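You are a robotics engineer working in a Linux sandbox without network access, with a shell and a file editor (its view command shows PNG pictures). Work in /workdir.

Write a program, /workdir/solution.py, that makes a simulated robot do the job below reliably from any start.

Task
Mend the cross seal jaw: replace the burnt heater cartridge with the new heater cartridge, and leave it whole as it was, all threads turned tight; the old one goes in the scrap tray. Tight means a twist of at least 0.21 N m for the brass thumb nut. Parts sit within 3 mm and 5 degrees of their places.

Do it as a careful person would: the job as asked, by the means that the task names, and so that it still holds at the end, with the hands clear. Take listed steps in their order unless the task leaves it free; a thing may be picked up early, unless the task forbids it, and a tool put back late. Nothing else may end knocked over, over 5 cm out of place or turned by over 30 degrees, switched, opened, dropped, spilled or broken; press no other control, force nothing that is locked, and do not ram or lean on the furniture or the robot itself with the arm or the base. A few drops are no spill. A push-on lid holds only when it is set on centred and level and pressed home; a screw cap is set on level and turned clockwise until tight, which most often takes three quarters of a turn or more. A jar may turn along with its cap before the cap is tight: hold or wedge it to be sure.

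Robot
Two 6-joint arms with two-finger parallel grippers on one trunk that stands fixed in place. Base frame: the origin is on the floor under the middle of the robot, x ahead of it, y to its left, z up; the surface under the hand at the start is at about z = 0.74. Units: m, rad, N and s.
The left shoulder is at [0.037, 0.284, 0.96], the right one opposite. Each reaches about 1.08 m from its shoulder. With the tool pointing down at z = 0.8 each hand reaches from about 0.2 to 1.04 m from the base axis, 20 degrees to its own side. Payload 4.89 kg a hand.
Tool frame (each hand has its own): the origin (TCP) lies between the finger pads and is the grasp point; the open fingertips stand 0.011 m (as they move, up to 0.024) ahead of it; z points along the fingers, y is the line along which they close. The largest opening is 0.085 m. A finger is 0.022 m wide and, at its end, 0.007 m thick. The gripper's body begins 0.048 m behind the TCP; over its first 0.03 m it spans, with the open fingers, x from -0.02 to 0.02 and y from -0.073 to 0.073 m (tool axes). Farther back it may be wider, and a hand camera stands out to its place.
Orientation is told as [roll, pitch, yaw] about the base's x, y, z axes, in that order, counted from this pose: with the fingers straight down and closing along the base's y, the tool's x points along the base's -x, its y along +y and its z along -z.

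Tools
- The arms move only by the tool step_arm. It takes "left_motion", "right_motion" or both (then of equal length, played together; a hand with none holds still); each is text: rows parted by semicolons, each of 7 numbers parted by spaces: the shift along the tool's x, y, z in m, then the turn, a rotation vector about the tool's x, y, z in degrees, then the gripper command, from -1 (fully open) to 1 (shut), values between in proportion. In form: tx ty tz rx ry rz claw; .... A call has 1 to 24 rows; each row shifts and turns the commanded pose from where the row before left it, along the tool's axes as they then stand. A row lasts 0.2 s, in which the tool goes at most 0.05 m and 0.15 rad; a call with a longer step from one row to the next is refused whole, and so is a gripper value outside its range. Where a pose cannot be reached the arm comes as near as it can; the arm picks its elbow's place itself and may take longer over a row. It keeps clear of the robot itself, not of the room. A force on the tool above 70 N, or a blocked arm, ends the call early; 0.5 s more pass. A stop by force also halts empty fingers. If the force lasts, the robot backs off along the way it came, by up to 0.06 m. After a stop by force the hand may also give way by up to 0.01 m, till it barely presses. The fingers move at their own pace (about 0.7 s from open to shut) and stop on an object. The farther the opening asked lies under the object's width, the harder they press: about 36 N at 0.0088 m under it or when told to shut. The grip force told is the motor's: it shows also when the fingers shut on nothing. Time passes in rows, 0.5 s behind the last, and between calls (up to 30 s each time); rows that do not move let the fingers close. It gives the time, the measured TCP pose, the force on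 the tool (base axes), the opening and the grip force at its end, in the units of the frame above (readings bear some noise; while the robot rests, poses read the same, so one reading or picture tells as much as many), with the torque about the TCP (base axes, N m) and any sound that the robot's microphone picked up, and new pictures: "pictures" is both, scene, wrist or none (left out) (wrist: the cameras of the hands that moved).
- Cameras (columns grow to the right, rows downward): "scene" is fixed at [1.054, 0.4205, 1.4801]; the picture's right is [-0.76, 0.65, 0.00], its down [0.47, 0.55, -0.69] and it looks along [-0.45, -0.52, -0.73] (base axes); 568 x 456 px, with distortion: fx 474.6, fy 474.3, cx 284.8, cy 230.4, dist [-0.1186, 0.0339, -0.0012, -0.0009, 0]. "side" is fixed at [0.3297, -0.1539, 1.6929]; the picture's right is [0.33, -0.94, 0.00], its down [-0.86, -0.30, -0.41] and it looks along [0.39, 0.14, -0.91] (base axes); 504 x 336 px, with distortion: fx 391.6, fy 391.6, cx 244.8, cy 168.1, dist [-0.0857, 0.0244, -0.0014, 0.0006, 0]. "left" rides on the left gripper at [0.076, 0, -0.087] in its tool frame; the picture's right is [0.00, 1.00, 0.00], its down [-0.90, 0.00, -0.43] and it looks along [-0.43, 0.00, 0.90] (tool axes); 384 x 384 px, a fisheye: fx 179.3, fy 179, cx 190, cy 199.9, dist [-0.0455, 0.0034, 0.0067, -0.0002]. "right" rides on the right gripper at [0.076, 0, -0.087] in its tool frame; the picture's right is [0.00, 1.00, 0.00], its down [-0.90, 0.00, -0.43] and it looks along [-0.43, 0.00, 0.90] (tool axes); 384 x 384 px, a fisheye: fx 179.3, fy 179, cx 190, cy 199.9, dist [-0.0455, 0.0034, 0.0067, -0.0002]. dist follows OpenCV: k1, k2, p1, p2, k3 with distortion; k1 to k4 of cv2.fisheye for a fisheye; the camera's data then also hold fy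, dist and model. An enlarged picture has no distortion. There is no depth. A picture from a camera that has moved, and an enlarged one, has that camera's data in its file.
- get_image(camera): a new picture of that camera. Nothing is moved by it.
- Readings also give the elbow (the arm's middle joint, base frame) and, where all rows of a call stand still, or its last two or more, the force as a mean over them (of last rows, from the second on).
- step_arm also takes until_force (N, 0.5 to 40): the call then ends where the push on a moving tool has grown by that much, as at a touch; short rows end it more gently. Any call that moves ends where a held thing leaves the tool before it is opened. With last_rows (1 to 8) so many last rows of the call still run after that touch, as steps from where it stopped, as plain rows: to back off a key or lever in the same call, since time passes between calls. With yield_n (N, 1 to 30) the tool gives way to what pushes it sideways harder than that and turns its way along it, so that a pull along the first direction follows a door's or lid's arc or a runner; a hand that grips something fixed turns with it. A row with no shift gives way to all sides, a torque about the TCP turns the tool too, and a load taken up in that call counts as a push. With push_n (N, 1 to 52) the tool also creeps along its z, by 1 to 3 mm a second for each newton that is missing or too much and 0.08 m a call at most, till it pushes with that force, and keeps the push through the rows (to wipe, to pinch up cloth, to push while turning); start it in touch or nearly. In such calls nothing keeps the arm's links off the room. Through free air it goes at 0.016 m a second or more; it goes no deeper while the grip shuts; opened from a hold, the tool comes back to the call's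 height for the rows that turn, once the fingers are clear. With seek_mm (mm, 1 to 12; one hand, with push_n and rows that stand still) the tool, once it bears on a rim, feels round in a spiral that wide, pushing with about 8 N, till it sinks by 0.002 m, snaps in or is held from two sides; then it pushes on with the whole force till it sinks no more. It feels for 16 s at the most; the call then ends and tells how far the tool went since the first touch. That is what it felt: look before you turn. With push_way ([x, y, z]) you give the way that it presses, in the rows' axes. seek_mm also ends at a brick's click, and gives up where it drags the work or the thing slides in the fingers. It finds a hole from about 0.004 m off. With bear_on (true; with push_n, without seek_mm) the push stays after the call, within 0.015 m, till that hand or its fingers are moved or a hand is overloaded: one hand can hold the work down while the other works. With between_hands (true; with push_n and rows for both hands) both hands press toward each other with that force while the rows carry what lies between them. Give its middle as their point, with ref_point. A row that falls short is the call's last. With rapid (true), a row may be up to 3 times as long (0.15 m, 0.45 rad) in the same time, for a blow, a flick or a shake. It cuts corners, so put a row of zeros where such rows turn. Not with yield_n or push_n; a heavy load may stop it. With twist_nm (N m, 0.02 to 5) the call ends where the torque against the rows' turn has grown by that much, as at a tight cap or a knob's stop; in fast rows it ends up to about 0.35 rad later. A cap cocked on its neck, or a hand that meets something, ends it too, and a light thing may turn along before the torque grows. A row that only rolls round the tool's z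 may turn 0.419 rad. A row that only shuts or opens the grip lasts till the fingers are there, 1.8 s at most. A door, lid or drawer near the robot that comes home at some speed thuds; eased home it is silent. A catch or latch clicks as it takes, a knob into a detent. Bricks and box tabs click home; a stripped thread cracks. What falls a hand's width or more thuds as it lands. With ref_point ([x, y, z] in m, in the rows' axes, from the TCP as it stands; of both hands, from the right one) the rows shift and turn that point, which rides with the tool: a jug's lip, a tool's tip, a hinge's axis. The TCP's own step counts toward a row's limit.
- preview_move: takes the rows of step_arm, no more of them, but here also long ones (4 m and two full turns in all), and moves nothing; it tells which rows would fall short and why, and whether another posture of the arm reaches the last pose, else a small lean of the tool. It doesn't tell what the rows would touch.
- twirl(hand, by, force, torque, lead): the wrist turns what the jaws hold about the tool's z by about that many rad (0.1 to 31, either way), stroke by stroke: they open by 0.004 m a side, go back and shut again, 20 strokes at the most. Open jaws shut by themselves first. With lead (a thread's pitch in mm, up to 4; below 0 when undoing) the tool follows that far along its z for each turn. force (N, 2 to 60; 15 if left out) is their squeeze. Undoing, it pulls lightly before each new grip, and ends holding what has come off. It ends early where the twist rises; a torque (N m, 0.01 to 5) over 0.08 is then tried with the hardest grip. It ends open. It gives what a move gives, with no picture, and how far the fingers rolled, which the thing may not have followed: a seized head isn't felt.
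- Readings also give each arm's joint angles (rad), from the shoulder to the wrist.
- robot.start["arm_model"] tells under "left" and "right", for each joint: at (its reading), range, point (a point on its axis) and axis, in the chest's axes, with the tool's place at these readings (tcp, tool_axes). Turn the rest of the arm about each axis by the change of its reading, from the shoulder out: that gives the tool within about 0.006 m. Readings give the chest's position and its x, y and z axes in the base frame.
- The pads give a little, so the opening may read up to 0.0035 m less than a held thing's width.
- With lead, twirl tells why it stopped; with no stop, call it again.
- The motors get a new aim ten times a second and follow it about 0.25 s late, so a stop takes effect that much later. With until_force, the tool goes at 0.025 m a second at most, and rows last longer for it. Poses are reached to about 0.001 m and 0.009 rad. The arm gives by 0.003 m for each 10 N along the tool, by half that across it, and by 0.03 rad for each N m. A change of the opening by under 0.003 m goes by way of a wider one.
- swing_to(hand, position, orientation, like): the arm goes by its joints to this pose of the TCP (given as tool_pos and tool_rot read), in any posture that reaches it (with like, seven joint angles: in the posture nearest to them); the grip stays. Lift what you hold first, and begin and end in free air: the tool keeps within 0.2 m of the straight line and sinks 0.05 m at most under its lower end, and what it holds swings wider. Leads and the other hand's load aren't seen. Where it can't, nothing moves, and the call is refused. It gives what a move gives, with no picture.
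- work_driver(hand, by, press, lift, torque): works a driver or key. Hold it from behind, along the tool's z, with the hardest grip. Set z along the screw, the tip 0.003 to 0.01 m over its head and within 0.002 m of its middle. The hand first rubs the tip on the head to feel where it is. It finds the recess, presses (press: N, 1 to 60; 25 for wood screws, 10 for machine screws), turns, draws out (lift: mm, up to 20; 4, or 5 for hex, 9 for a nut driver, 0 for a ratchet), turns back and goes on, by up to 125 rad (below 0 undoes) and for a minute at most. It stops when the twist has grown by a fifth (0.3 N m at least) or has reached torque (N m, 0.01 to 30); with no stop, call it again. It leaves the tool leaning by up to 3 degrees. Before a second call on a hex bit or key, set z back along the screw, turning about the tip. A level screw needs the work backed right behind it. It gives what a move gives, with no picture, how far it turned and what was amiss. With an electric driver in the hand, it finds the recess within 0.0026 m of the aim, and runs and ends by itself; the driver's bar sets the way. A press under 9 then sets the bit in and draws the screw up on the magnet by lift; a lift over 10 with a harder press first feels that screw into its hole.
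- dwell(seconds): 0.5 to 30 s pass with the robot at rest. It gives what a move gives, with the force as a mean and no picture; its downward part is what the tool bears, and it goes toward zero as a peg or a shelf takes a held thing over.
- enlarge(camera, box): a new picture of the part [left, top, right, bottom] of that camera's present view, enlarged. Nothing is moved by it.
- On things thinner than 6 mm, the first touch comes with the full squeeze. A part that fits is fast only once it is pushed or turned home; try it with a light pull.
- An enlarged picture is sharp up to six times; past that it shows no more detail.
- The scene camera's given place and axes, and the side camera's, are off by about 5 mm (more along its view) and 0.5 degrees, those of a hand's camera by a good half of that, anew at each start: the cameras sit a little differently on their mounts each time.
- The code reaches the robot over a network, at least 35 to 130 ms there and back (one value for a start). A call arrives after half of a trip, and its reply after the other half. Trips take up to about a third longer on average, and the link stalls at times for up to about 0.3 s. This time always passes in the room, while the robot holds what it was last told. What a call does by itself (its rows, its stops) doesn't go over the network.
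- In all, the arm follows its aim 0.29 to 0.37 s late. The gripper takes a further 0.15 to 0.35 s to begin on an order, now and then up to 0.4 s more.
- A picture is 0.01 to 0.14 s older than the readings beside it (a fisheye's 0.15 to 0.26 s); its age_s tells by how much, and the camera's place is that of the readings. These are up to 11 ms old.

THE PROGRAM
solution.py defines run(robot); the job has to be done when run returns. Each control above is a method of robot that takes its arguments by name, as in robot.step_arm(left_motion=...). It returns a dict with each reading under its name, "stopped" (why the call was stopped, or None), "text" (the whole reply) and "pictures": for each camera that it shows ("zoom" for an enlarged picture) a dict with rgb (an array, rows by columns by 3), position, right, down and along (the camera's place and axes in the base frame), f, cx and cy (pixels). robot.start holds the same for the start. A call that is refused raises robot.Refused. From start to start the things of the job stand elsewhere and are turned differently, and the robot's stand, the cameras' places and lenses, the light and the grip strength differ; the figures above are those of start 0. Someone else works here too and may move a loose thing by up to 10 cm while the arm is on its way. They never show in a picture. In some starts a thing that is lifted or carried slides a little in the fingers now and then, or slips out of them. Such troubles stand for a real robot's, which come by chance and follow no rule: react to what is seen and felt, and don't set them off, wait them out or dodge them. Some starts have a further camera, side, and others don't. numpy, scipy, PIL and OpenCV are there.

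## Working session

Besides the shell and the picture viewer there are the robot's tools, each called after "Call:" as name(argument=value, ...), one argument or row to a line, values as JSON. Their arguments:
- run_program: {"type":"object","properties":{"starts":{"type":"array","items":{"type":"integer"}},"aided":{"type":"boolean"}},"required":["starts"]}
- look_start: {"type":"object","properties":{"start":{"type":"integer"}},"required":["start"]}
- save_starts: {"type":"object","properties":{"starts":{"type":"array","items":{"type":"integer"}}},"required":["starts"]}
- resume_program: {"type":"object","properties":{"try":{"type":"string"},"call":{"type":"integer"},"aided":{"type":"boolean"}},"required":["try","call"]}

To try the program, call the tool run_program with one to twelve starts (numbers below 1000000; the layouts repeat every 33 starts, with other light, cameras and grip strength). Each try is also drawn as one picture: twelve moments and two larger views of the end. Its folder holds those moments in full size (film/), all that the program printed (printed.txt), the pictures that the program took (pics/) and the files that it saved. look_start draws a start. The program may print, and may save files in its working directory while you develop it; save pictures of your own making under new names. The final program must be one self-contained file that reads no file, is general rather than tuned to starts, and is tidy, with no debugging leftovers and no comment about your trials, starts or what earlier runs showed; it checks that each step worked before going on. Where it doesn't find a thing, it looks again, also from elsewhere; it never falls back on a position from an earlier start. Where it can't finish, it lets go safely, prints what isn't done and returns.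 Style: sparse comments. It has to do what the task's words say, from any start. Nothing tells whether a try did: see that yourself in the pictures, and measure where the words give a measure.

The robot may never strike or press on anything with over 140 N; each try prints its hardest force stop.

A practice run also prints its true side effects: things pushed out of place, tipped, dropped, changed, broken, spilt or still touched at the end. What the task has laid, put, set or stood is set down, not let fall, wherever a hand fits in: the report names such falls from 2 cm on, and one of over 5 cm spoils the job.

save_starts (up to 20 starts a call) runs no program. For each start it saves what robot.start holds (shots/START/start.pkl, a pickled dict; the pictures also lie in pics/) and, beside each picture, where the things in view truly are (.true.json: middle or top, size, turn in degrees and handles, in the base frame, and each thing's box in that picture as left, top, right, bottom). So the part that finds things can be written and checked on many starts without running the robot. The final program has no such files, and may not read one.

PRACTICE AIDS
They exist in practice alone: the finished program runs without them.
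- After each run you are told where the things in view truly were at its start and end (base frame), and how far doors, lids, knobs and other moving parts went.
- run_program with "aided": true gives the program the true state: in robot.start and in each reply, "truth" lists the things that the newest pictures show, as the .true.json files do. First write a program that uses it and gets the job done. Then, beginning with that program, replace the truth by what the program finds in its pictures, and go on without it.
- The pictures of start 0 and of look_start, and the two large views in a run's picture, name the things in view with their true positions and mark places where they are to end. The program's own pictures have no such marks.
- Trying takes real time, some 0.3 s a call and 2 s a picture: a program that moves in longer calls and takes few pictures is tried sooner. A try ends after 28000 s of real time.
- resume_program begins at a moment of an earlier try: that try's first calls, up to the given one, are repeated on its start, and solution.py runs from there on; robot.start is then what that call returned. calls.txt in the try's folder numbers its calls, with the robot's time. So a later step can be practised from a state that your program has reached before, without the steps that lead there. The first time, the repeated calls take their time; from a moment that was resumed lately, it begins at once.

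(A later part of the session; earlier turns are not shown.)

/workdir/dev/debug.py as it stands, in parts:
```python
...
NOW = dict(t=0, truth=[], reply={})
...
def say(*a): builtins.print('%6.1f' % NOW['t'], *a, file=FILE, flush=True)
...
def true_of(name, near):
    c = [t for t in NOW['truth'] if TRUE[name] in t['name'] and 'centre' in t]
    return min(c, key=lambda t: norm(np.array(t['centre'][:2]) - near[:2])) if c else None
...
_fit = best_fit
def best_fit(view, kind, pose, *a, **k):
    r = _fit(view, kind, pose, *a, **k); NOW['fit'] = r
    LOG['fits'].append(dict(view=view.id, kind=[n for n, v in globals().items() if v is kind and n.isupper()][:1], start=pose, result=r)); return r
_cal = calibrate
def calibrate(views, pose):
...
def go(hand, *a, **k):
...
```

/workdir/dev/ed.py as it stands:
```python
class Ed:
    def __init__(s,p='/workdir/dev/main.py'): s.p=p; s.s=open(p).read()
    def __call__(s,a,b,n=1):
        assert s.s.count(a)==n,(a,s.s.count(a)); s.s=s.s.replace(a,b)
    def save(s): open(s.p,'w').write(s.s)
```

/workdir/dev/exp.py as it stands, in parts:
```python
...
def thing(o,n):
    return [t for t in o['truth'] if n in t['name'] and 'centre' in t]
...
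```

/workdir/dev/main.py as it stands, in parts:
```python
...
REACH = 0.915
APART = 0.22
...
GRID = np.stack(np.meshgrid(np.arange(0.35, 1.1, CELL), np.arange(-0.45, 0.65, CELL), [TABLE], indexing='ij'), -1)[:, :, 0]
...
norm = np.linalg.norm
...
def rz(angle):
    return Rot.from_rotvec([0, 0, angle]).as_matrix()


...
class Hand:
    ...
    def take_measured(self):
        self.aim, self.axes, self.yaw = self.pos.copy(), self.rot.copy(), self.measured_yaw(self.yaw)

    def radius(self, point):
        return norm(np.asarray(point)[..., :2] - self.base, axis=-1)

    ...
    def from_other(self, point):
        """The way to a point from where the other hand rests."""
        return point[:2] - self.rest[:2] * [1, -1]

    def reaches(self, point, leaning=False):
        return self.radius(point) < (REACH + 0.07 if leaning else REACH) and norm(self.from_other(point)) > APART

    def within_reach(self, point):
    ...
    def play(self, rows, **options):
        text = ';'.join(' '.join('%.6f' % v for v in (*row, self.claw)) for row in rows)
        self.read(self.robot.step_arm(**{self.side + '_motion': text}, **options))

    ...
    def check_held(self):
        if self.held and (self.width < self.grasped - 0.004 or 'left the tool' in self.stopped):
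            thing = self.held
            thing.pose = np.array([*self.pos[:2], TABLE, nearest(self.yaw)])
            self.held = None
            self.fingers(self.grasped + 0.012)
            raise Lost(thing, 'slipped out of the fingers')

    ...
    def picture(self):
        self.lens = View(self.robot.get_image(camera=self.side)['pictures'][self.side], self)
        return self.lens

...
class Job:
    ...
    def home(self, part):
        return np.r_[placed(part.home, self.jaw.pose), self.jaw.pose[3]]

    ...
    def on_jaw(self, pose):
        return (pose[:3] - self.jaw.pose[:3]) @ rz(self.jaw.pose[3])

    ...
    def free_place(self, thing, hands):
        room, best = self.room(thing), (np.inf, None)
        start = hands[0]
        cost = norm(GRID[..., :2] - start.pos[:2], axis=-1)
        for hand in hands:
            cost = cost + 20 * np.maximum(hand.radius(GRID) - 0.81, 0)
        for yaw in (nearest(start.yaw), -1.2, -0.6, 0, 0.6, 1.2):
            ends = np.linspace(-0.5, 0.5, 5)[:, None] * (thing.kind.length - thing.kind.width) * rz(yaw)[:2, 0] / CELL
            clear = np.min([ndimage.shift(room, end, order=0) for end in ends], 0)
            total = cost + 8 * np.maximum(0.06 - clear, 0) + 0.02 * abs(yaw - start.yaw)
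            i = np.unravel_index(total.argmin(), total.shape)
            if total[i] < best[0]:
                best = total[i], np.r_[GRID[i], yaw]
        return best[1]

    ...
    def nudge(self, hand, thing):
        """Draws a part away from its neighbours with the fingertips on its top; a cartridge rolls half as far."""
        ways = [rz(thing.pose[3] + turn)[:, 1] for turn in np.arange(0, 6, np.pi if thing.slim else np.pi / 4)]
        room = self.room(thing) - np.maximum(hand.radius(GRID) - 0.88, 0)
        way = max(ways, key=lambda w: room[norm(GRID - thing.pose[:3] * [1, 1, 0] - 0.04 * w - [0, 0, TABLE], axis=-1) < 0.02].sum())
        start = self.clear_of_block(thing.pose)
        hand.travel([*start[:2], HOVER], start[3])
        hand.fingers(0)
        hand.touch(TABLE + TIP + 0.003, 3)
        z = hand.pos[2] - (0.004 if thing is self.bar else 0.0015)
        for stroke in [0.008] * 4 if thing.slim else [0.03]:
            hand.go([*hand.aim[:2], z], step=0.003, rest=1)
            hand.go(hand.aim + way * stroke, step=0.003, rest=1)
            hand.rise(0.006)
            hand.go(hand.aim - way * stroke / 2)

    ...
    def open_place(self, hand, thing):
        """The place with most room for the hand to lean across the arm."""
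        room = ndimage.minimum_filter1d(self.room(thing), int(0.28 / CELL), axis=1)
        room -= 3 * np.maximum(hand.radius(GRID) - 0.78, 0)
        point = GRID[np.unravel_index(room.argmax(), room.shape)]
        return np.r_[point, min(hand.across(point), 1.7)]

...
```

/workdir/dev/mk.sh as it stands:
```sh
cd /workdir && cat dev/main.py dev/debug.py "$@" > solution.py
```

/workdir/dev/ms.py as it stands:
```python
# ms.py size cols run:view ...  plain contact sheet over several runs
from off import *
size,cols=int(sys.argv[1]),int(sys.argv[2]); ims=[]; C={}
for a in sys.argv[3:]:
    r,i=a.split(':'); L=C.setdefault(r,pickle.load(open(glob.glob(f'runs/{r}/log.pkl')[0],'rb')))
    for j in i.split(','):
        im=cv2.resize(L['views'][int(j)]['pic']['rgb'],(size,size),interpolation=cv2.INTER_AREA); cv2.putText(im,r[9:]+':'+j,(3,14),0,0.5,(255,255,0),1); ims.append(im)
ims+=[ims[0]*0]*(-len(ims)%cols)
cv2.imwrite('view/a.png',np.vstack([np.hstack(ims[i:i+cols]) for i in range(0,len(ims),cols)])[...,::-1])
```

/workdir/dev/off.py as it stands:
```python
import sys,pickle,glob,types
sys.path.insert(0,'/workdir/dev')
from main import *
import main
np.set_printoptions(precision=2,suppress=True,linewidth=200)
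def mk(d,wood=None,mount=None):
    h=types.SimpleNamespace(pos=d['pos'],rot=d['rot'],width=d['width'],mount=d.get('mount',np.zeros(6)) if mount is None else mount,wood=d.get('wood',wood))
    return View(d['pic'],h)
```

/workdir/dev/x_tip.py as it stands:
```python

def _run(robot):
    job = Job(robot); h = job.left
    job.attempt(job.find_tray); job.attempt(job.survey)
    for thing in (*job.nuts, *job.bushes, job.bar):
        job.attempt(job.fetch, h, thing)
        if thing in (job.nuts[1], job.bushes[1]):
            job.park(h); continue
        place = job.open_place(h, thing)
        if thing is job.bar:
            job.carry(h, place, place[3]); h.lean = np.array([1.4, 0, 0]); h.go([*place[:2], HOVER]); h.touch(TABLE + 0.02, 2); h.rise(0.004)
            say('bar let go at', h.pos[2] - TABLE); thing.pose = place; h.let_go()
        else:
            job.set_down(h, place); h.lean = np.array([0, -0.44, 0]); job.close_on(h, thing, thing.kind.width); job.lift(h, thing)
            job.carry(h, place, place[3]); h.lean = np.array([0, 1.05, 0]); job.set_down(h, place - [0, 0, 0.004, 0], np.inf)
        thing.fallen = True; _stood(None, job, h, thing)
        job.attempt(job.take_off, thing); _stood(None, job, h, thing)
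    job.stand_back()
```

View /workdir/view/a.png

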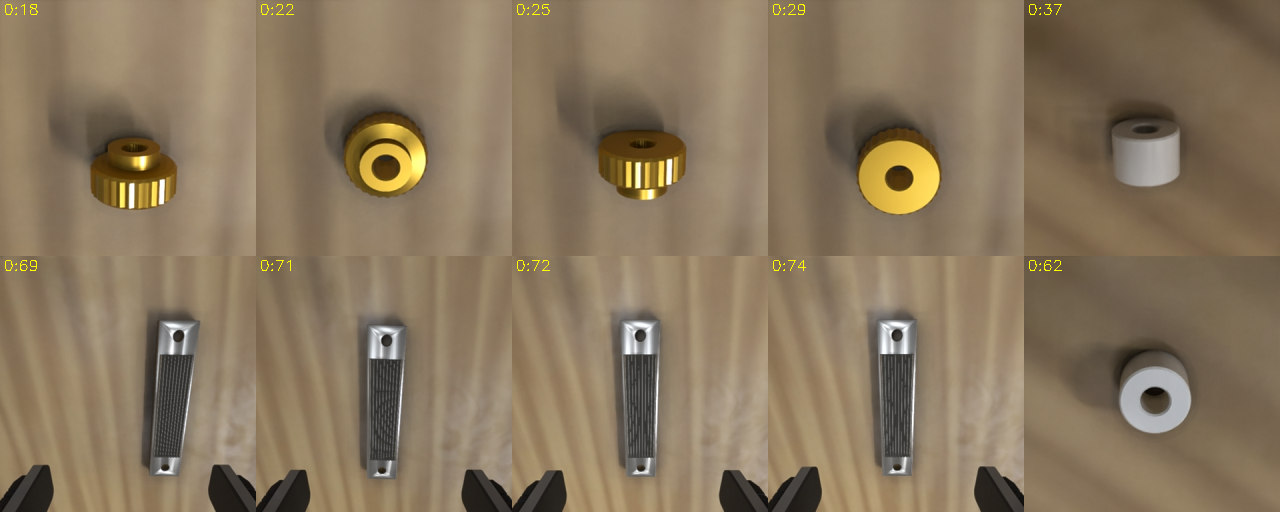

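```bash
cd /workdir/dev; cat > /tmp/e.py <<'E'
from ed import Ed
rep=Ed()
rep('''        return point[:2] - self.rest[:2] * [1, -1]

    def reaches(self, point, leaning=False):
        return self.radius(point) < (REACH + 0.07 if leaning else REACH) and norm(self.from_other(point)) > APART
''','''        return point[..., :2] - self.rest[:2] * [1, -1]

    def beyond(self, point, spare=0.0):
        """How far a point is from being within reach with so much to spare."""
        crowded = APART + max(spare, 0) / 2 - norm(self.from_other(point), axis=-1)
        return np.maximum(np.maximum(self.radius(point) + spare - REACH, crowded), 0)

    def reaches(self, point, leaning=False):
        return self.beyond(point, -0.07 if leaning else 0) == 0
''')
rep('''20 * np.maximum(hand.radius(GRID) - 0.81, 0)''','''20 * hand.beyond(GRID, 0.105)''')
rep('''np.maximum(hand.radius(GRID) - 0.88, 0)''','''hand.beyond(GRID, 0.035)''')
rep('''3 * np.maximum(hand.radius(GRID) - 0.78, 0)''','''3 * hand.beyond(GRID, 0.135)''')
rep.save()
rep=Ed('/workdir/dev/debug.py')
rep('''    r = _fit(view, kind, pose, *a, **k); NOW['fit'] = r''','''    r = _fit(view, kind, pose, *a, **k)
    if NOW.get('fitview') is not view or r[1] > NOW['fit'][1]: NOW['fit'] = r
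    NOW['fitview'] = view''')
rep.save()
rep=Ed('/workdir/dev/x_tip.py')
rep('[1.4, 0, 0]','[1.6, 0, 0]')
rep.save()
E
PYTHONPATH=.:$PYTHONPATH python3 /tmp/e.py; grep -n "from_other\|\.reaches(" main.py | cut -c1-150; sh mk.sh dev/x_tip.py
```

```text
354:    def from_other(self, point):
360:        crowded = APART + max(spare, 0) / 2 - norm(self.from_other(point), axis=-1)
369:        point[:2] += self.from_other(point) * max(APART / norm(self.from_other(point)) - 1, 0)
485:        angle = 0 if self.reaches(point) else (self.radius(point) - REACH + 0.01) / 0.22
793:        if not hand.reaches(thing.pose, leaning=not thing.fitted):
795:        if not thing.fitted and hand.reaches(thing.pose):
825:            if not thing.fitted and not hand.reaches(thing.pose):
838:        corners = [point[:2] for point in corners if hand.reaches(point) and among(table, point)]
943:        if not hand.reaches(self.home(thing)):
990:        if not hand.reaches(jaw.pose):
```

Call:
run_program(
  starts=[0,998,1010],
  aided=true,
)

```text
start 0: the program ran to its end; ended at 1115 s after 651 calls; force stops 0; side effects: none; picture: runs/033_start0/film.png
truly, at the start (base frame, m): spare jaw block middle [0.658, 0.058, 0.78], turned -164.0 degrees; new heater cartridge middle [0.725, 0.19, 0.746], turned -22.0 degrees; ribbed crimp bar middle [0.658, 0.058, 0.784], turned -164.0 degrees; ceramic bush middle [0.723, 0.077, 0.798], turned -164.0 degrees; ceramic bush middle [0.592, 0.04, 0.798], turned -164.0 degrees; brass thumb nut middle [0.723, 0.077, 0.814], turned -164.0 degrees; brass thumb nut middle [0.592, 0.04, 0.814], turned -164.0 degrees; scrap tray top [0.795, -0.2, 0.744], turned -90.0 degrees; scrap tray middle [0.795, -0.2, 0.756], turned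 -90.0 degrees
truly, at the end (base frame, m): 
the thumb nut slipped out of the fingers; trying again
the thumb nut slipped out of the fingers; trying again
the thumb nut slipped out of the fingers; trying again
the crimp bar slipped out of the fingers; trying again
the crimp bar slipped out of the fingers; trying again

start 998: the program ran to its end; ended at 824 s after 509 calls; force stops 0; side effects: none; picture: runs/033_start998/film.png
truly, at the start (base frame, m): spare jaw block middle [0.633, 0.138, 0.78], turned -74.0 degrees; new heater cartridge middle [0.761, 0.178, 0.746], turned -93.0 degrees; ribbed crimp bar middle [0.633, 0.138, 0.784], turned -74.0 degrees; ceramic bush middle [0.614, 0.203, 0.798], turned -74.0 degrees; ceramic bush middle [0.651, 0.072, 0.798], turned -74.0 degrees; brass thumb nut middle [0.614, 0.203, 0.814], turned -74.0 degrees; brass thumb nut middle [0.651, 0.072, 0.814], turned -74.0 degrees; scrap tray top [0.745, -0.2, 0.744], turned -90.0 degrees; scrap tray middle [0.745, -0.2, 0.756], turned -90.0 degrees
truly, at the end (base frame, m): spare jaw block middle [0.633, 0.138, 0.78], turned -74.0 degrees; new heater cartridge middle [0.761, 0.178, 0.746], turned -93.0 degrees; ribbed crimp bar middle [0.705, 0.431, 0.748], turned 69.0 degrees; ceramic bush middle [0.84, 0.4, 0.748], turned -113.0 degrees; ceramic bush middle [0.549, 0.041, 0.748], turned -74.0 degrees; brass thumb nut middle [0.494, -0.074, 0.748], turned -65.0 degrees; brass thumb nut middle [0.686, -0.025, 0.748], turned 54.0 degrees; burnt heater cartridge middle [0.633, 0.138, 0.779], turned -74.0 degrees; scrap tray top [0.745, -0.2, 0.744], turned -90.0 degrees; scrap tray middle [0.745, -0.2, 0.756], turned -90.0 degrees

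start 1010: the program ran to its end; ended at 158 s after 83 calls; force stops 0; side effects: none; picture: runs/033_start1010/film.png
truly, at the start (base frame, m): spare jaw block middle [0.741, 0.053, 0.78], turned -140.0 degrees; new heater cartridge middle [0.646, 0.212, 0.746], turned -1.0 degrees; ribbed crimp bar middle [0.741, 0.053, 0.784], turned -140.0 degrees; ceramic bush middle [0.792, 0.097, 0.798], turned -140.0 degrees; ceramic bush middle [0.689, 0.009, 0.798], turned -140.0 degrees; brass thumb nut middle [0.792, 0.097, 0.814], turned -140.0 degrees; brass thumb nut middle [0.689, 0.009, 0.814], turned -140.0 degrees; scrap tray top [0.718, -0.17, 0.744], turned 11.0 degrees; scrap tray middle [0.718, -0.17, 0.756], turned 11.0 degrees
truly, at the end (base frame, m): spare jaw block middle [0.741, 0.053, 0.78], turned -140.0 degrees; new heater cartridge middle [0.646, 0.212, 0.746], turned -1.0 degrees; ribbed crimp bar middle [0.741, 0.053, 0.784], turned -140.0 degrees; ceramic bush middle [0.792, 0.097, 0.798], turned -140.0 degrees; ceramic bush middle [0.689, 0.009, 0.798], turned -140.0 degrees; brass thumb nut middle [0.792, 0.097, 0.814], turned -140.0 degrees; brass thumb nut middle [0.456, -0.08, 0.748], turned -128.0 degrees; scrap tray top [0.718, -0.17, 0.744], turned 11.0 degrees; scrap tray middle [0.718, -0.17, 0.756], turned 11.0 degrees
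CRASH <run_path>.Lost: the thumb nut slipped out of the fingers
```

```bash
cd /workdir; for s in 0 998 1010; do echo "#### $s"; grep  "SLID\|PRINT\|stood\|inverted\|tap\|felt\|nudged\|bar let\|REJ\|STOP" runs/033_start$s/log.txt | cut -c1-150 | sed 's/array//; s/stopped in//; s/; the commanded.*//'; done
```

```text
#### 0
 189.0    SLID thumb nut [ 0.7 -0.  19.2] -> [ 0.7  0.3 18.7] tilt 85 w 0.0295
 198.8  stood thumb nut fallen True [836.5 370.6 736.   88.2] (([836., 380., 754.]), 90, -2.0)
 218.3  tap 0.7689 None F [-0.4 -0.1  0.4]
 240.6    SLID thumb nut [ 3.5 -0.5 17.5] -> [ 4.2 -0.2 18. ] tilt 150 w 0.0286
 249.9  stood thumb nut fallen True [833.4 372.7 736.   88.2] None
 271.6  tap 0.7567 None F [0.1 0.3 0. ]
 285.8  inverted True
 329.9    STOP  row 1 (left hand): the held thing left the tool
 331.4 PRINT the thumb nut slipped out of the fingers; trying again
 351.3  tap 0.7570 None F [-0.2 -0.7  0.8]
 365.2  inverted True
 377.2    STOP  row 5 (left hand): the held thing left the tool
 378.9 PRINT the thumb nut slipped out of the fingers; trying again
 392.3  tap 0.7569 None F [-0.5 -0.1  1.2]
 406.3  inverted True
 445.4    STOP  row 14 (left hand): the held thing left the tool
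 447.2 PRINT the thumb nut slipped out of the fingers; trying again
 470.1  tap 0.7570 None F [-0.1  0.  -0.2]
 484.8  inverted True
 533.0    SLID thumb nut [-0.5 -0.4 20.5] -> [-0.3  0.5 21.4] tilt 95 w 0.0288
 542.6  stood thumb nut fallen True [833.8 368.2 736.   88.2] (([834., 378., 755.]), 90, 178.0)
 562.2  tap 0.7688 None F [0.  0.6 0. ]
 583.7    SLID thumb nut [-2.8 -0.4 18.1] -> [-2.3 -0.1 17.8] tilt 30 w 0.0291
 592.9  stood thumb nut fallen True [836.3 373.7 736.   88.2] (([837., 387., 748.]), 0, 162.0)
 612.3  tap 0.7569 None F [-0.1 -0.4  1.2]
 625.9  inverted False
 625.9  stood thumb nut fallen False [837.8 387.1 740.   -1.8] (([837., 387., 748.]), 0, 162.0)
 649.1  stood thumb nut fallen False [840.2 390.2 740.   -1.8] (([841., 390., 748.]), 0, 163.0)
 804.7    SLID ceramic bush [-0.1  0.1 19.9] -> [ 0.3 -0.2 20.4] tilt 85 w 0.022
 814.7  stood ceramic bush fallen True [591.9 325.9 736.   82.6] (([596., 334., 750.]), 90, -8.0)
 835.4  tap 0.7601 None F [ 0.3 -0.1  0.6]
 854.7    SLID ceramic bush [ 1.1  0.  18.8] -> [ 1.5  0.1 18.8] tilt 152 w 0.0204
 864.2  stood ceramic bush fallen True [591.6 327.  736.   82.6] (([591., 338., 748.]), 180, 60.0)
 883.1  tap 0.7559 None F [ 0.6 -0.5  0.6]
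 883.1  stood ceramic bush fallen False [589.8 338.2 740.   82.6] (([590., 337., 748.]), 180, 60.0)
 909.2  stood ceramic bush fallen False [590.2 339.5 740.   82.6] None
 955.0 PRINT the crimp bar slipped out of the fingers; trying again
 997.0  tap 0.7570 None F [ 0.3 -0.1 -0.3]
 997.0  stood crimp bar fallen False [570.4 146.5 740.   15.8] None
1014.6 PRINT the crimp bar slipped out of the fingers; trying again
1027.1  tap 0.7567 None F [-0.7  0.3  0.3]
1027.1  stood crimp bar fallen False [570.7 145.8 740.   17.8] None
1052.9 bar let go at 0.12739999999999996
1056.1  stood crimp bar fallen True [745.  415.  740.   89.6] None
1059.2  see v61 crimp bar (0.743 0.413 88) q 0.00 moved 2.8  REJECTED
1085.7  tap 0.7569 None F [-0.9  0.2  0. ]
1085.7  stood crimp bar fallen False [715.3 416.3 740.   82.5] None
1109.6  stood crimp bar fallen False [714.7 415.  740.   82.4] None
#### 998
 182.4    SLID thumb nut [-0.7 -0.2 19.4] -> [-0.5  0.  19.5] tilt 85 w 0.0297
 191.3  stood thumb nut fallen True [482.2 -87.7 736.   41.9] (([490., -81., 754.]), 90, -48.0)
 208.5  tap 0.7687 None F [ 1.2 -0.3 -0.8]
 228.1    SLID thumb nut [ 2. -0. 18.] -> [ 2.9 -0.4 18.2] tilt 150 w 0.0292
 236.3  stood thumb nut fallen True [482.8 -85.3 736.   41.9] (([490., -79., 748.]), 180, -124.0)
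 255.3  tap 0.7569 None F [ 0.5  0.8 -1. ]
 268.9  inverted True
 310.0    SLID thumb nut [-1.3  0.2 20.1] -> [-1.2 -0.5 20.7] tilt 95 w 0.0296
 319.0  stood thumb nut fallen True [481.5 -86.6 736.   41.9] (([485., -77., 755.]), 90, -50.0)
 337.6  tap 0.7688 None F [ 0.5  0.  -0.3]
 357.0    SLID thumb nut [-4.   0.1 18.3] -> [-3.8 -0.6 18.2] tilt 30 w 0.0286
 365.2  stood thumb nut fallen True [483.7 -85.8 736.   41.9] (([494., -78., 748.]), 0, -66.0)
 382.1  tap 0.7568 None F [-0.7 -0.4  0.4]
 395.9  inverted False
 395.9  stood thumb nut fallen False [493.8 -78.7 740.  -48.1] (([494., -79., 748.]), 0, -65.0)
 419.5  stood thumb nut fallen False [494.5 -74.4 740.  -48.1] (([494., -74., 748.]), 0, -65.0)
 568.1    SLID ceramic bush [-0.4 -0.2 19.9] -> [-0.4 -0.1 20.6] tilt 85 w 0.0222
 577.3  stood ceramic bush fallen True [839.9 385.3 736.   89.3] (([842., 395., 750.]), 90, 180.0)
 595.7  tap 0.7602 None F [-0.3  0.1 -0.4]
 612.4    SLID ceramic bush [ 0.1  0.  19.2] -> [ 0.1 -0.4 19.2] tilt 150 w 0.0204
 620.9  stood ceramic bush fallen True [840.7 387.3 736.   89.3] (([841., 398., 748.]), 180, -113.0)
 638.3  tap 0.7558 None F [-0.1  0.5 -0.4]
 638.3  stood ceramic bush fallen False [840.3 397.8 740.   89.3] None
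 662.1  stood ceramic bush fallen False [839.4 399.  740.   89.3] (([840., 400., 748.]), 180, -113.0)
 710.8    SLID crimp bar [ 0.2  0.  18.2] -> [-0.1  0.1 18.6] tilt 63 w 0.0342
 713.0 bar let go at 0.12170000000000003
 716.0  stood crimp bar fallen True [710.  425.  740.   90.4] (([652., 427., 757.]), 90, 89.0)
 723.5  see v49 crimp bar (0.710 0.425 90) q 0.00 moved 0.0 err [  2.3 -58. ] 1.4 tilt 90 REJECTED
 747.9  tap 0.7740 None F [0.  1.  0.1]
 764.4    SLID crimp bar [ 0.3  0.3 24.1] -> [ 0.3 -0.8 24.6] tilt 51 w 0.0168
 771.8  stood crimp bar fallen True [694.2 425.  736.   90.4] (([707., 425., 748.]), 0, 91.0)
 793.1  tap 0.7568 None F [ 0.4 -0.2  0.5]
 793.1  stood crimp bar fallen False [707.1 425.2 740.   91. ] (([707., 425., 748.]), 0, 91.0)
 818.8  stood crimp bar fallen False [704.3 431.1 740.   68.8] (([705., 431., 748.]), 0, 69.0)
#### 1010
```

```bash
cd /workdir; awk '$1>=285 && $1<=452' runs/033_start0/log.txt | cut -c1-170; awk '$1>=935 && $1<=1020' runs/033_start0/log.txt | cut -c1-170; tail -22 runs/033_start1010/log.txt | cut -c1-170 | head -8; ls runs/033_start0; head -c 600 runs/033_start0/calls.txt
```

```text
 285.8  inverted True
 297.6  shut left [835.1 380.9 765.1] 0.0289 [0.1 0.  0. ]
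 299.4  lifted thumb nut w 0.0289 off [ 0.2  0.  25.1] in hand [ 1.  -0.5 16.9] tilt 180
 309.8  down True (0.835 0.395)
 324.6  shut left [833.2 385.3 766.3] 0.0289 [-0.4 -0.3  1.8]
 329.9    STOP stopped in row 1 (left hand): the held thing left the tool; the commanded pose is now the measured one
 331.4 PRINT the thumb nut slipped out of the fingers; trying again
 333.8  see v24 thumb nut (0.835 0.391 88) q 0.74 moved 7.2 err [2.2 0.8] 0.0 tilt 180 
 338.6  see v25 thumb nut (0.835 0.391 88) q 0.80 moved 0.2 err [2.  0.9] 0.0 tilt 180 
 351.3  tap 0.7570 None F [-0.2 -0.7  0.8]
 365.2  inverted True
 375.1  shut left [836.1 392.3 766.1] 0.0294 [-0.1  0.   0.1]
 377.2    STOP stopped in row 5 (left hand): the held thing left the tool; the commanded pose is now the measured one
 378.9 PRINT the thumb nut slipped out of the fingers; trying again
 380.6  see v26 thumb nut (0.834 0.393 -1) q 0.74 moved 4.3 err [2.1 0.6] 0.0 tilt 180 
 392.3  tap 0.7569 None F [-0.5 -0.1  1.2]
 406.3  inverted True
 415.2  shut left [833.6 391.9 765.9] 0.0296 [ 0.1  0.1 -0.3]
 417.0  lifted thumb nut w 0.0296 off [ 0.7  0.  25.9] in hand [ 0.5  0.  17.3] tilt 180
 425.8  down True (0.835 0.395)
 442.1  shut left [834.8 387.4 767.1] 0.0294 [-0.1 -0.   0.2]
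 445.4    STOP stopped in row 14 (left hand): the held thing left the tool; the commanded pose is now the measured one
 447.2 PRINT the thumb nut slipped out of the fingers; trying again
 447.2  end of drag F [-0.  -0.1 -0.2] [ 0.1 -0.2  0.1]
 937.2  down True (0.815 0.125)
 937.2 == fetch  crimp bar
 939.8  see v52 jaw (0.657 0.059 15) q 0.99 moved 0.6  
 955.0 PRINT the crimp bar slipped out of the fingers; trying again
 957.1  see v53 jaw (0.657 0.059 15) q 0.99 moved 0.2  
 973.0  lifted crimp bar w 0.0337 off [ 1.1 -0.  25.7] 
 983.1  down True (0.570 0.145)
 985.5  see v54 crimp bar (0.570 0.147 15) q 1.00 moved 0.9  
 997.0  tap 0.7570 None F [ 0.3 -0.1 -0.3]
 997.0  stood crimp bar fallen False [570.4 146.5 740.   15.8] None
 999.6  see v56 crimp bar (0.570 0.146 15) q 1.00 moved 0.2  
1011.1  shut left [570.7 145.5 766.3] 0.0338 [-0.2  0.4  0.2]
1014.6 PRINT the crimp bar slipped out of the fingers; trying again
1016.4  see v57 crimp bar (0.571 0.146 17) q 1.00 moved 1.7  
 152.0  lifted thumb nut w 0.029 off [-0.1 -0.  26.5] in hand [-0.1  0.2 17.5] tilt 0
 158.3 Traceback (most recent call last):
  File "solution.py", line 1209, in run
    try: _run(Spy(robot))
         ~~~~^^^^^^^^^^^^
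  File "solution.py", line 1241, in _run
    job.set_down(h, place); h.lean = np.array([0, -0.44, 0]); job.close_on(h, thing, thing.kind.width); job.lift(h, thing)
    ~~~~~~~~~~~~^^^^^^^^^^
calls.txt
film
film.png
log.pkl
log.txt
pics
printed.txt
solution.py
1 1.5 s step_arm
2 4.1 s step_arm
3 4.2 s get_image
4 7.3 s step_arm
5 9.8 s step_arm
6 9.9 s enlarge
7 11.1 s step_arm
8 12.8 s step_arm
9 15.6 s step_arm
10 19.1 s step_arm
11 19.2 s get_image
12 21.7 s step_arm
13 21.8 s get_image
14 25.7 s step_arm
15 25.8 s enlarge
16 27.7 s step_arm
17 27.8 s enlarge
18 30.2 s step_arm
19 30.3 s enlarge
20 32.7 s step_arm
21 32.8 s enlarge
22 35.5 s step_arm
23 35.6 s enlarge
24 38.0 s step_arm
25 38.1 s enlarge
26 39.9 s step_arm
27 41.8 s step_arm
28 41.9 s enlarge
29 44.3 s step_arm
30 44.4 s enlarge
31 47.0 s step_arm
32 49.0 s step_arm
33 49.1 s enl
```

```bash
cd /workdir/dev; cat > x_slip.py <<'E'

_lift2 = Job.lift
RNG = {}
def lift(job, hand, thing):
    was = thing.fitted
    _lift2(job, hand, thing)
    rng = RNG.setdefault('r', np.random.default_rng(int(job.jaw.pose[0] * 1e6)))
    if RNG.get('n', 0) < 4 and not thing.fallen and rng.random() < 0.3 and thing.name not in RNG:
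        RNG['n'] = RNG.get('n', 0) + 1; RNG[thing.name] = 1
        if thing.slim: to = hand.aim[:2] + rng.uniform(0, 0.03) * rz(job.jaw.pose[3])[:2, 1] * (1 if was else 0)
        else: to = (hand.aim[:2] if was else job.home(thing)[:2]) + rng.uniform(0.0, 0.07) * rz(rng.uniform(0, 6.28))[:2, 0]
        hand.go([*to, hand.aim[2]])
        claw, hand.claw = hand.claw, 1 - 2 * (hand.width + 0.006) / 0.085
        hand.play([[0] * 6] * 6); hand.claw = claw; hand.play([[0] * 6] * 4); hand.take_measured()
        hand.picture(); t = true_of(thing.name, hand.pos)
        say('INJECT', thing.name, 'over', job.on_jaw(hand.pos)[:2] * 1000, t and (job.on_jaw(np.array(t['centre'])) * 1000, t['tilt']))
        hand.check_held()
Job.lift = lift
E
sh mk.sh dev/x_slip.py
```

```text
(no output)
```

Call:
run_program(
  starts=[996,1000,1004,1007,1011,1014],
  aided=true,
)

```text
start 996: the program ran to its end; ended at 875 s after 504 calls; force stops 0; side effects: none; picture: runs/034_start996/film.png
truly, at the start (base frame, m): spare jaw block middle [0.765, 0.068, 0.78], turned -111.0 degrees; new heater cartridge middle [0.847, 0.354, 0.746], turned 88.0 degrees; ribbed crimp bar middle [0.765, 0.068, 0.784], turned -111.0 degrees; ceramic bush middle [0.789, 0.131, 0.798], turned -111.0 degrees; ceramic bush middle [0.741, 0.004, 0.798], turned -111.0 degrees; brass thumb nut middle [0.789, 0.131, 0.814], turned -111.0 degrees; brass thumb nut middle [0.741, 0.004, 0.814], turned -111.0 degrees; scrap tray top [0.745, -0.2, 0.744], turned -90.0 degrees; scrap tray middle [0.745, -0.2, 0.756], turned -90.0 degrees
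truly, at the end (base frame, m): spare jaw block middle [0.765, 0.068, 0.78], turned -111.0 degrees; new heater cartridge middle [0.764, 0.068, 0.778], turned 69.0 degrees; ribbed crimp bar middle [0.766, 0.068, 0.784], turned -111.0 degrees; ceramic bush middle [0.789, 0.131, 0.798], turned -112.0 degrees; ceramic bush middle [0.74, 0.004, 0.798], turned -91.0 degrees; brass thumb nut middle [0.789, 0.132, 0.814], turned 73.0 degrees; brass thumb nut middle [0.741, 0.005, 0.814], turned 73.0 degrees; burnt heater cartridge middle [0.751, -0.205, 0.75], turned -90.0 degrees; scrap tray top [0.748, -0.2, 0.744], turned -90.0 degrees; scrap tray middle [0.748, -0.2, 0.756], turned -90.0 degrees
Done: the new cartridge is in, both nuts are tight, the burnt one is in the scrap tray.

start 1000: the program ran to its end; ended at 1050 s after 608 calls; force stops 0; side effects: none; picture: runs/034_start1000/film.png
truly, at the start (base frame, m): spare jaw block middle [0.711, 0.092, 0.78], turned -96.0 degrees; new heater cartridge middle [0.832, 0.206, 0.746], turned 44.0 degrees; ribbed crimp bar middle [0.711, 0.092, 0.784], turned -96.0 degrees; ceramic bush middle [0.718, 0.159, 0.798], turned -96.0 degrees; ceramic bush middle [0.704, 0.024, 0.798], turned -96.0 degrees; brass thumb nut middle [0.718, 0.159, 0.814], turned -96.0 degrees; brass thumb nut middle [0.704, 0.024, 0.814], turned -96.0 degrees; scrap tray top [0.845, -0.2, 0.744], turned -90.0 degrees; scrap tray middle [0.845, -0.2, 0.756], turned -90.0 degrees
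truly, at the end (base frame, m): spare jaw block middle [0.711, 0.092, 0.78], turned -96.0 degrees; new heater cartridge middle [0.711, 0.091, 0.779], turned 84.0 degrees; ribbed crimp bar middle [0.71, 0.092, 0.784], turned -96.0 degrees; ceramic bush middle [0.718, 0.159, 0.798], turned -96.0 degrees; ceramic bush middle [0.704, 0.025, 0.798], turned -96.0 degrees; brass thumb nut middle [0.718, 0.159, 0.814], turned 87.0 degrees; brass thumb nut middle [0.704, 0.024, 0.814], turned 51.0 degrees; burnt heater cartridge middle [0.84, -0.195, 0.751], turned 90.0 degrees; scrap tray top [0.843, -0.2, 0.744], turned -90.0 degrees
the thumb nut slipped out of the fingers; trying again
the new cartridge does not sit right; trying again
Done: the new cartridge is in, both nuts are tight, the burnt one is in the scrap tray.

start 1004: the program ran to its end; ended at 1004 s after 555 calls; force stops 0; side effects: none; picture: runs/034_start1004/film.png
truly, at the start (base frame, m): spare jaw block middle [0.854, 0.064, 0.78], turned -90.0 degrees; new heater cartridge middle [0.77, 0.116, 0.746], turned -87.0 degrees; ribbed crimp bar middle [0.854, 0.064, 0.784], turned -90.0 degrees; ceramic bush middle [0.854, 0.132, 0.798], turned -90.0 degrees; ceramic bush middle [0.855, -0.004, 0.798], turned -90.0 degrees; brass thumb nut middle [0.854, 0.132, 0.814], turned -90.0 degrees; brass thumb nut middle [0.855, -0.004, 0.814], turned -90.0 degrees; scrap tray top [0.845, -0.2, 0.744], turned -90.0 degrees; scrap tray middle [0.845, -0.2, 0.756], turned -90.0 degrees
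truly, at the end (base frame, m): spare jaw block middle [0.847, 0.073, 0.78], turned -90.0 degrees; new heater cartridge middle [0.707, 0.117, 0.746], turned -111.0 degrees; ribbed crimp bar middle [0.933, 0.073, 0.758], turned -93.0 degrees; ceramic bush middle [0.765, 0.23, 0.748], turned -90.0 degrees; ceramic bush middle [0.74, 0.004, 0.748], turned -90.0 degrees; brass thumb nut middle [0.844, 0.245, 0.748], turned 27.0 degrees; brass thumb nut middle [0.6, 0.01, 0.748], turned -111.0 degrees; burnt heater cartridge middle [0.846, -0.202, 0.75], turned -90.0 degrees; scrap tray top [0.845, -0.2, 0.744], turned -90.0 degrees
the thumb nut slipped out of the fingers; trying again
the new cartridge slipped out of the fingers; trying again
the crimp bar slipped out of the fingers; trying again
Stopped: the crimp bar was not found. Not done: fit the crimp bar; fit the ceramic bush; fit the ceramic bush;

start 1007: the program ran to its end; ended at 1345 s after 750 calls; force stops 0; side effects: none; picture: runs/034_start1007/film.png
truly, at the start (base frame, m): spare jaw block middle [0.78, 0.026, 0.78], turned -91.0 degrees; new heater cartridge middle [0.934, 0.238, 0.746], turned -141.0 degrees; ribbed crimp bar middle [0.78, 0.026, 0.784], turned -91.0 degrees; ceramic bush middle [0.781, 0.094, 0.798], turned -91.0 degrees; ceramic bush middle [0.779, -0.042, 0.798], turned -91.0 degrees; brass thumb nut middle [0.781, 0.094, 0.814], turned -91.0 degrees; brass thumb nut middle [0.779, -0.042, 0.814], turned -91.0 degrees; scrap tray top [0.895, -0.25, 0.744], turned -90.0 degrees; scrap tray middle [0.895, -0.25, 0.756], turned -90.0 degrees
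truly, at the end (base frame, m): spare jaw block middle [0.78, 0.026, 0.78], turned -91.0 degrees; new heater cartridge middle [0.78, 0.025, 0.779], turned -91.0 degrees; ribbed crimp bar middle [0.78, 0.026, 0.784], turned -91.0 degrees; ceramic bush middle [0.781, 0.093, 0.798], turned -91.0 degrees; ceramic bush middle [0.779, -0.042, 0.798], turned -69.0 degrees; brass thumb nut middle [0.781, 0.094, 0.814], turned 84.0 degrees; brass thumb nut middle [0.779, -0.042, 0.814], turned 95.0 degrees; burnt heater cartridge middle [0.893, -0.25, 0.75], turned 91.0 degrees; scrap tray top [0.895, -0.25, 0.744], turned -90.0 degrees
the fingers missed the burnt cartridge; trying again
the fingers met something on the way to the burnt cartridge; trying again
the burnt cartridge slipped out of the fingers; trying again
the crimp bar slipped out of the fingers; trying again
the crimp bar slipped out of the fingers; trying again
the ceramic bush slipped out of the fingers; trying again
Done: the new cartridge is in, both nuts are tight, the burnt one is in the scrap tray.

start 1011: the program ran to its end; ended at 2642 s after 2009 calls; force stops 0; side effects: none; picture: runs/034_start1011/film.png
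truly, at the start (base frame, m): spare jaw block middle [0.664, 0.045, 0.78], turned -51.0 degrees; new heater cartridge middle [0.911, 0.105, 0.746], turned 137.0 degrees; ribbed crimp bar middle [0.664, 0.045, 0.784], turned -51.0 degrees; ceramic bush middle [0.621, 0.098, 0.798], turned -51.0 degrees; ceramic bush middle [0.707, -0.007, 0.798], turned -51.0 degrees; brass thumb nut middle [0.621, 0.098, 0.814], turned -51.0 degrees; brass thumb nut middle [0.707, -0.007, 0.814], turned -51.0 degrees; scrap tray top [0.845, -0.2, 0.744], turned -90.0 degrees; scrap tray middle [0.845, -0.2, 0.756], turned -90.0 degrees
truly, at the end (base frame, m): 
the crimp bar slipped out of the fingers; trying again
the crimp bar did not go into its place; trying again
the crimp bar did not go into its place; trying again
the crimp bar did not go into its place; trying again
the crimp bar did not go into its place; trying again
the crimp bar did not go into its place; trying again
the crimp bar did not go into its place; trying again
the crimp bar did not go into its place; trying again
the crimp bar did not go into its place; trying again
the crimp bar did not go into its place; trying again
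Stopped: it went wrong again and again. Not done: fit the crimp bar; fit the ceramic bush; fit the ceramic bus

start 1014: the program ran to its end; ended at 2398 s after 1729 calls; force stops 0; side effects: none; picture: runs/034_start1014/film.png
truly, at the start (base frame, m): spare jaw block middle [0.86, 0.137, 0.78], turned -12.0 degrees; new heater cartridge middle [0.644, 0.33, 0.746], turned 110.0 degrees; ribbed crimp bar middle [0.86, 0.137, 0.784], turned -12.0 degrees; ceramic bush middle [0.793, 0.151, 0.798], turned -12.0 degrees; ceramic bush middle [0.926, 0.123, 0.798], turned -12.0 degrees; brass thumb nut middle [0.793, 0.151, 0.814], turned -12.0 degrees; brass thumb nut middle [0.926, 0.123, 0.814], turned -12.0 degrees; scrap tray top [0.845, -0.2, 0.744], turned -90.0 degrees; scrap tray middle [0.845, -0.2, 0.756], turned -90.0 degrees
truly, at the end (base frame, m): spare jaw block middle [0.84, 0.162, 0.78], turned -27.0 degrees; new heater cartridge middle [0.84, 0.162, 0.778], turned 153.0 degrees; ribbed crimp bar middle [0.707, 0.04, 0.748], turned -69.0 degrees; ceramic bush middle [0.671, 0.175, 0.748], turned -104.0 degrees; ceramic bush middle [0.781, 0.049, 0.748], turned -12.0 degrees; brass thumb nut middle [0.595, -0.1, 0.748], turned 87.0 degrees; brass thumb nut middle [0.85, 0.258, 0.748], turned 98.0 degrees; burnt heater cartridge middle [0.846, -0.202, 0.75], turned 90.0 degrees; scrap tray top [0.845, -0.2, 0.744], turned -90.0 degrees
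the thumb nut slipped out of the fingers; trying again
the ceramic bush slipped out of the fingers; trying again
the crimp bar slipped out of the fingers; trying again
the crimp bar slipped out of the fingers; trying again
the crimp bar slipped out of the fingers; trying again
the crimp bar did not go into its place; trying again
the crimp bar slipped out of the fingers; trying again
the crimp bar did not go into its place; trying again
the crimp bar did not go into its place; trying again
the crimp bar did not go into its place; trying again
the crimp bar slipped out of the fingers; trying again
the crimp bar did not go into its place; trying again
the crimp bar did not go into its place; trying again
Stopped: it went wrong again and again. Not done: fit the crimp bar; fit the ceramic bush; fit the ceramic bus
```

```bash
cd /workdir; cat > dev/lg.sh <<'E'
# lg.sh run from to [grep -v pattern]
awk -v a=$2 -v b=$3 '$1+0>=a && $1+0<=b' runs/$1/log.txt | grep -v "${4:-zzzz}" | sed 's/array//g; s/stopped in//; s/; the commanded.*//; s/  */ /g' | cut -c1-150
E
for s in 1000 1004 1007 1011 1014; do echo "## $s"; grep "INJECT\|PRINT" runs/034_start$s/log.txt | sed 's/array//; s/; trying again//; s/  */ /g' | cut -c1-110 | head -12; done
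```

```text
## 1000
 164.0 INJECT thumb nut over [-82.2 2.7] (([-129.7, 30.7, 8. ]), 0)
 165.8 PRINT the thumb nut slipped out of the fingers
 599.7 PRINT the new cartridge does not sit right
1049.9 PRINT Done: the new cartridge is in, both nuts are tight, the burnt one is in the scrap tray.
## 1004
 189.3 INJECT thumb nut over [-4.7 27.8] (([-4.9, 59.9, 15. ]), 149)
 191.0 PRINT the thumb nut slipped out of the fingers
 714.7 INJECT new cartridge over [42.6 80.6] (([44. , 87.2, 7. ]), 60)
 716.2 PRINT the new cartridge slipped out of the fingers
 794.7 INJECT crimp bar over [ 0.4 -52. ] (([ 0.5, -86. , 18. ]), 130)
 796.4 PRINT the crimp bar slipped out of the fingers
 997.4 PRINT Stopped: the crimp bar was not found. Not done: fit the crimp bar; fit the ceramic bush; fit the 
## 1007
 403.8 PRINT the fingers missed the burnt cartridge
 428.2 PRINT the fingers met something on the way to the burnt cartridge
 485.8 INJECT burnt cartridge over [-86. 173.8] (([-86.7, 176.6, 7. ]), 106)
 487.3 PRINT the burnt cartridge slipped out of the fingers
 605.0 PRINT the crimp bar slipped out of the fingers
 671.5 INJECT crimp bar over [-35.9 11.9] (([-34.5, 40.3, 31. ]), 90)
 673.2 PRINT the crimp bar slipped out of the fingers
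 966.7 INJECT ceramic bush over [-90.1 8.3] (([-160. , -7.4, 8. ]), 0)
 968.4 PRINT the ceramic bush slipped out of the fingers
1345.1 PRINT Done: the new cartridge is in, both nuts are tight, the burnt one is in the scrap tray.
## 1011
 484.6 INJECT crimp bar over [21.8 51.8] (([22.9, 77. , 17. ]), 90)
 486.2 PRINT the crimp bar slipped out of the fingers
 858.4 PRINT the crimp bar did not go into its place
1076.3 PRINT the crimp bar did not go into its place
1303.4 PRINT the crimp bar did not go into its place
1545.4 PRINT the crimp bar did not go into its place
1735.9 PRINT the crimp bar did not go into its place
1982.8 PRINT the crimp bar did not go into its place
2203.7 PRINT the crimp bar did not go into its place
2428.4 PRINT the crimp bar did not go into its place
2625.7 PRINT the crimp bar did not go into its place
2625.7 PRINT Stopped: it went wrong again and again. Not done: fit the crimp bar; fit the ceramic bush; fit th
## 1014
 181.7 PRINT the thumb nut slipped out of the fingers
 504.2 INJECT ceramic bush over [-115. 12.1] (([-152.5, -7. , 8. ]), 180)
 505.8 PRINT the ceramic bush slipped out of the fingers
 602.3 INJECT crimp bar over [-13.9 23.9] (([-14.3, 74.2, 8. ]), 180)
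 603.9 PRINT the crimp bar slipped out of the fingers
 834.9 PRINT the crimp bar slipped out of the fingers
 885.6 PRINT the crimp bar slipped out of the fingers
1098.0 PRINT the crimp bar did not go into its place
1147.2 PRINT the crimp bar slipped out of the fingers
1397.5 PRINT the crimp bar did not go into its place
1616.0 PRINT the crimp bar did not go into its place
1904.4 PRINT the crimp bar did not go into its place
```

```bash
cd /workdir; sh dev/lg.sh 034_start1007 365 487; echo; sh dev/lg.sh 034_start1000 530 690; echo;  sh dev/lg.sh 034_start1004 796 1000 | head -40
```

```text
 368.3 lifted burnt cartridge w 0.0126 off [-0.7 0. 28.3] in hand [-0. -0.3 22.2] tilt 2
 382.7 down True (0.645 -0.125)
 390.9 see v22 burnt cartridge (0.647 -0.127 0) q 0.78 moved 2.2 err [-2. -1.8] -0.2 tilt 0 
 396.7 MOVED burnt heater cartridge [ 645. -125. 746.] -180.0 -> [614. -57. 747.] 170.0 tilt 98 hand at 90 mm step_arm
 398.7 MOVED burnt heater cartridge [614. -57. 747.] 170.0 -> [607. -44. 747.] 165.0 tilt 57 hand at 94 mm step_arm
 402.2 shut right [ 647.4 -126.6 765.8] 0.0 [-0. 0.2 0.1]
 403.8 PRINT the fingers missed the burnt cartridge; trying again
 409.0 see v23 burnt cartridge (0.647 -0.127 0) q 0.00 moved 0.0 err [-40.8 -82.4] 14.8 tilt 57 REJECTED
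 417.4 see v25 burnt cartridge (0.608 -0.046 -14) q 0.74 moved 3.4 err [-1.8 -2. ] 0.0 tilt 57 
 420.3 see v26 burnt cartridge (0.608 -0.046 -14) q 0.76 moved 0.5 err [-1.4 -1.8] 0.0 tilt 57 
 428.2 PRINT the fingers met something on the way to the burnt cartridge; trying again
 428.2 end of drag F [-0.1 -0.4 0.2] [1.3 1.3 0. ]
 433.3 see v27 burnt cartridge (0.608 -0.046 -14) q 0.76 moved 0.2 err [-1.6 -1.8] 0.2 tilt 57 
 445.1 MOVED burnt heater cartridge [607. -44. 746.] 165.0 -> [606. -48. 746.] 165.0 tilt 96 hand at 31 mm step_arm
 450.2 MOVED burnt heater cartridge [607. -45. 746.] 165.0 -> [605. -49. 746.] 165.0 tilt 114 hand at 30 mm step_arm
 455.3 MOVED burnt heater cartridge [605. -49. 746.] 165.0 -> [604. -53. 746.] 165.0 tilt 150 hand at 30 mm step_arm
 462.3 nudged burnt cartridge
 465.5 see v28 burnt cartridge (0.603 -0.057 -14) q 0.84 moved 12.0 err [-1.9 -1.7] 0.2 tilt 180 
 468.1 see v29 burnt cartridge (0.604 -0.058 -15) q 0.84 moved 0.6 err [-2.5 -2. ] -0.1 tilt 180 
 478.8 shut right [604.1 -57.6 766.1] 0.0125 [ 0. 0.2 -0. ]
 480.5 lifted burnt cartridge w 0.0125 off [ 0.2 -0. 26.1] in hand [ 1.9 -0.2 20.2] tilt 179
 483.9 MOVED burnt heater cartridge [603. -57. 791.] 165.0 -> [602. -58. 747.] 165.0 tilt 106 hand at 64 mm step_arm
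 485.8 INJECT burnt cartridge over [-86. 173.8] (([-86.7, 176.6, 7. ]), 106)

 532.8 see v31 scrap tray (0.846 -0.199 -90) q 0.89 moved 1.0 err [0.9 0.6] -0.2 tilt 0 
 543.8 MOVED burnt heater cartridge [ 850. -195. 750.] 90.0 -> [ 840. -195. 751.] 90.0 tilt 34 hand at 119 mm step_arm
 543.8 down True (0.846 -0.199)
 545.7 see v32 scrap tray (0.844 -0.200 -90) q 0.91 moved 1.7 err [-0.2 1.3] -0.1 tilt 0 
 545.7 == put_on new cartridge
 557.7 see v33 new cartridge (0.833 0.206 43) q 1.00 moved 0.1 err [-0.8 -0.7] -0.1 tilt 0 
 570.4 shut left [833.7 206.1 766.1] 0.0124 [-0.2 0.2 0.1]
 572.2 lifted new cartridge w 0.0124 off [ 0.5 0. 26.1] in hand [ 1.5 -0.3 19.7] tilt 0
 579.7 see v34 jaw (0.711 0.091 83) q 1.00 moved 0.7 err [ 0.6 -0.6] -0.0 tilt 0 
 586.8 sink True dz 0.3 F [-0.3 0.4 4.2] in hand [ 1.7 -0.3 19.2] tilt 2
 599.7 tap 0.7872 +3.2 F [-0.1 -0.8 -0.3]
 599.7 PRINT the new cartridge does not sit right; trying again
 601.4 see v35 jaw (0.711 0.092 84) q 0.99 moved 0.5 err [ 0.2 -0.2] 0.0 tilt 0 
 614.9 lifted new cartridge w 0.0122 off [ 0.6 0. 28.2] in hand [ 2. 0.3 21.9] tilt 1
 626.4 down True (0.825 0.155)
 628.2 see v36 new cartridge (0.825 0.153 83) q 1.00 moved 0.9 err [-0.2 -0. ] -0.2 tilt 0 
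 638.7 shut left [825.4 153.3 765.4] 0.0124 [-0.1 -0.1 0.1]
 640.5 lifted new cartridge w 0.0124 off [ 0.1 0. 25.4] in hand [ 1.1 -0.4 18.5] tilt 0
 646.0 see v37 jaw (0.711 0.091 84) q 0.99 moved 0.4 err [ 0.6 -0.1] 0.1 tilt 0 
 654.0 sink True dz 0.3 F [0.9 1.7 3.6] in hand [ 0.8 -0.1 19.2] tilt 0
 667.3 tap 0.7842 +0.2 F [-0.8 0.1 0.2]
 676.8 tap 0.7843 +0.3 F [-0.8 -0.8 -0.4]
 676.8 == put_on crimp bar
 679.3 see v38 crimp bar (0.535 0.080 84) q 0.90 moved 0.2 err [-0.3 0.3] 0.1 tilt 0 

 796.4 PRINT the crimp bar slipped out of the fingers; trying again
 798.4 see v48 jaw (0.847 0.073 89) q 0.98 moved 0.3 err [ 0.2 -0.2] -0.1 tilt 0 
 807.5 tap 0.7843 +0.3 F [0.2 0.5 1.4]
 817.3 tap 0.7842 +0.2 F [0.1 0.4 0.1]
 819.3 see v49 crimp bar (0.897 0.076 101) q 0.12 moved 3.7 err [-2.8 36.3] 14.7 tilt 130 REJECTED
 831.5 see v51 crimp bar (0.849 0.045 90) q 0.41 moved 2.4 err [27.4 84. ] 3.7 tilt 130 REJECTED
 848.0 see v53 crimp bar (0.867 0.094 92) q 0.00 moved 1.4 err [-21.2 65.5] 5.0 tilt 130 REJECTED
 854.1 see v54 crimp bar (0.862 0.047 103) q 0.23 moved 6.3 err [18.3 73.9] 16.3 tilt 130 REJECTED
 888.1 see v59 crimp bar (0.865 0.066 101) q 0.00 moved 7.9 err [ 7. 67.7] 14.8 tilt 130 REJECTED
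 910.6 tap 0.7835 None F [-0.1 -0.2 0.2]
 910.6 felt crimp bar [840.6 54.5 766.5 90. ] {'name': 'ribbed crimp bar', 'centre': [0.933, 0.073, 0.758], 'size': [0.16, 0.034, 0.017], 'yaw': -93.0
 929.2 SLID crimp bar [-18.6 -92.4 92.6] -> [-18.4 -92.3 111.7] tilt 130 w 0.0125
 929.2 lifted crimp bar w 0.0125 off [-0.2 0. 35.4] in hand [-18.4 -92.3 111.7] tilt 130
 931.0 SLID crimp bar [-18.4 -92.3 111.7] -> [ -57.4 -227.3 111.8] tilt 130 w 0.0125
 932.2 SLID crimp bar [ -57.4 -227.3 111.8] -> [ -58.7 -227.7 65. ] tilt 130 w 0.0125
 935.4 SLID crimp bar [ -58.7 -227.7 65. ] -> [ -58.8 -226.7 12.1] tilt 130 w 0.0125
 939.6 down True (0.700 0.100)
 942.1 see v62 crimp bar (0.700 0.100 68) q 0.00 moved 0.0 err [ 59.2 226.8] -18.2 tilt 130 REJECTED
 955.2 see v64 crimp bar (0.708 0.128 87) q 0.00 moved 0.6 err [ -6.8 231.5] 0.9 tilt 130 REJECTED
 997.4 felt crimp bar None {'name': 'ribbed crimp bar', 'centre': [0.933, 0.073, 0.758], 'size': [0.16, 0.034, 0.017], 'yaw': -93.0, 'tilt': 130, 'foo
 997.4 PRINT Stopped: the crimp bar was not found. Not done: fit the crimp bar; fit the ceramic bush; fit the ceramic bush; fit the thumb nut; fit the
 997.4 == stand_back
```

```bash
cd /workdir; python3 dev/ms.py 320 4 034_start1004:49,50,60,61 034_start1011:44,46 034_start1014:44,47
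```

```text
(no output)
```

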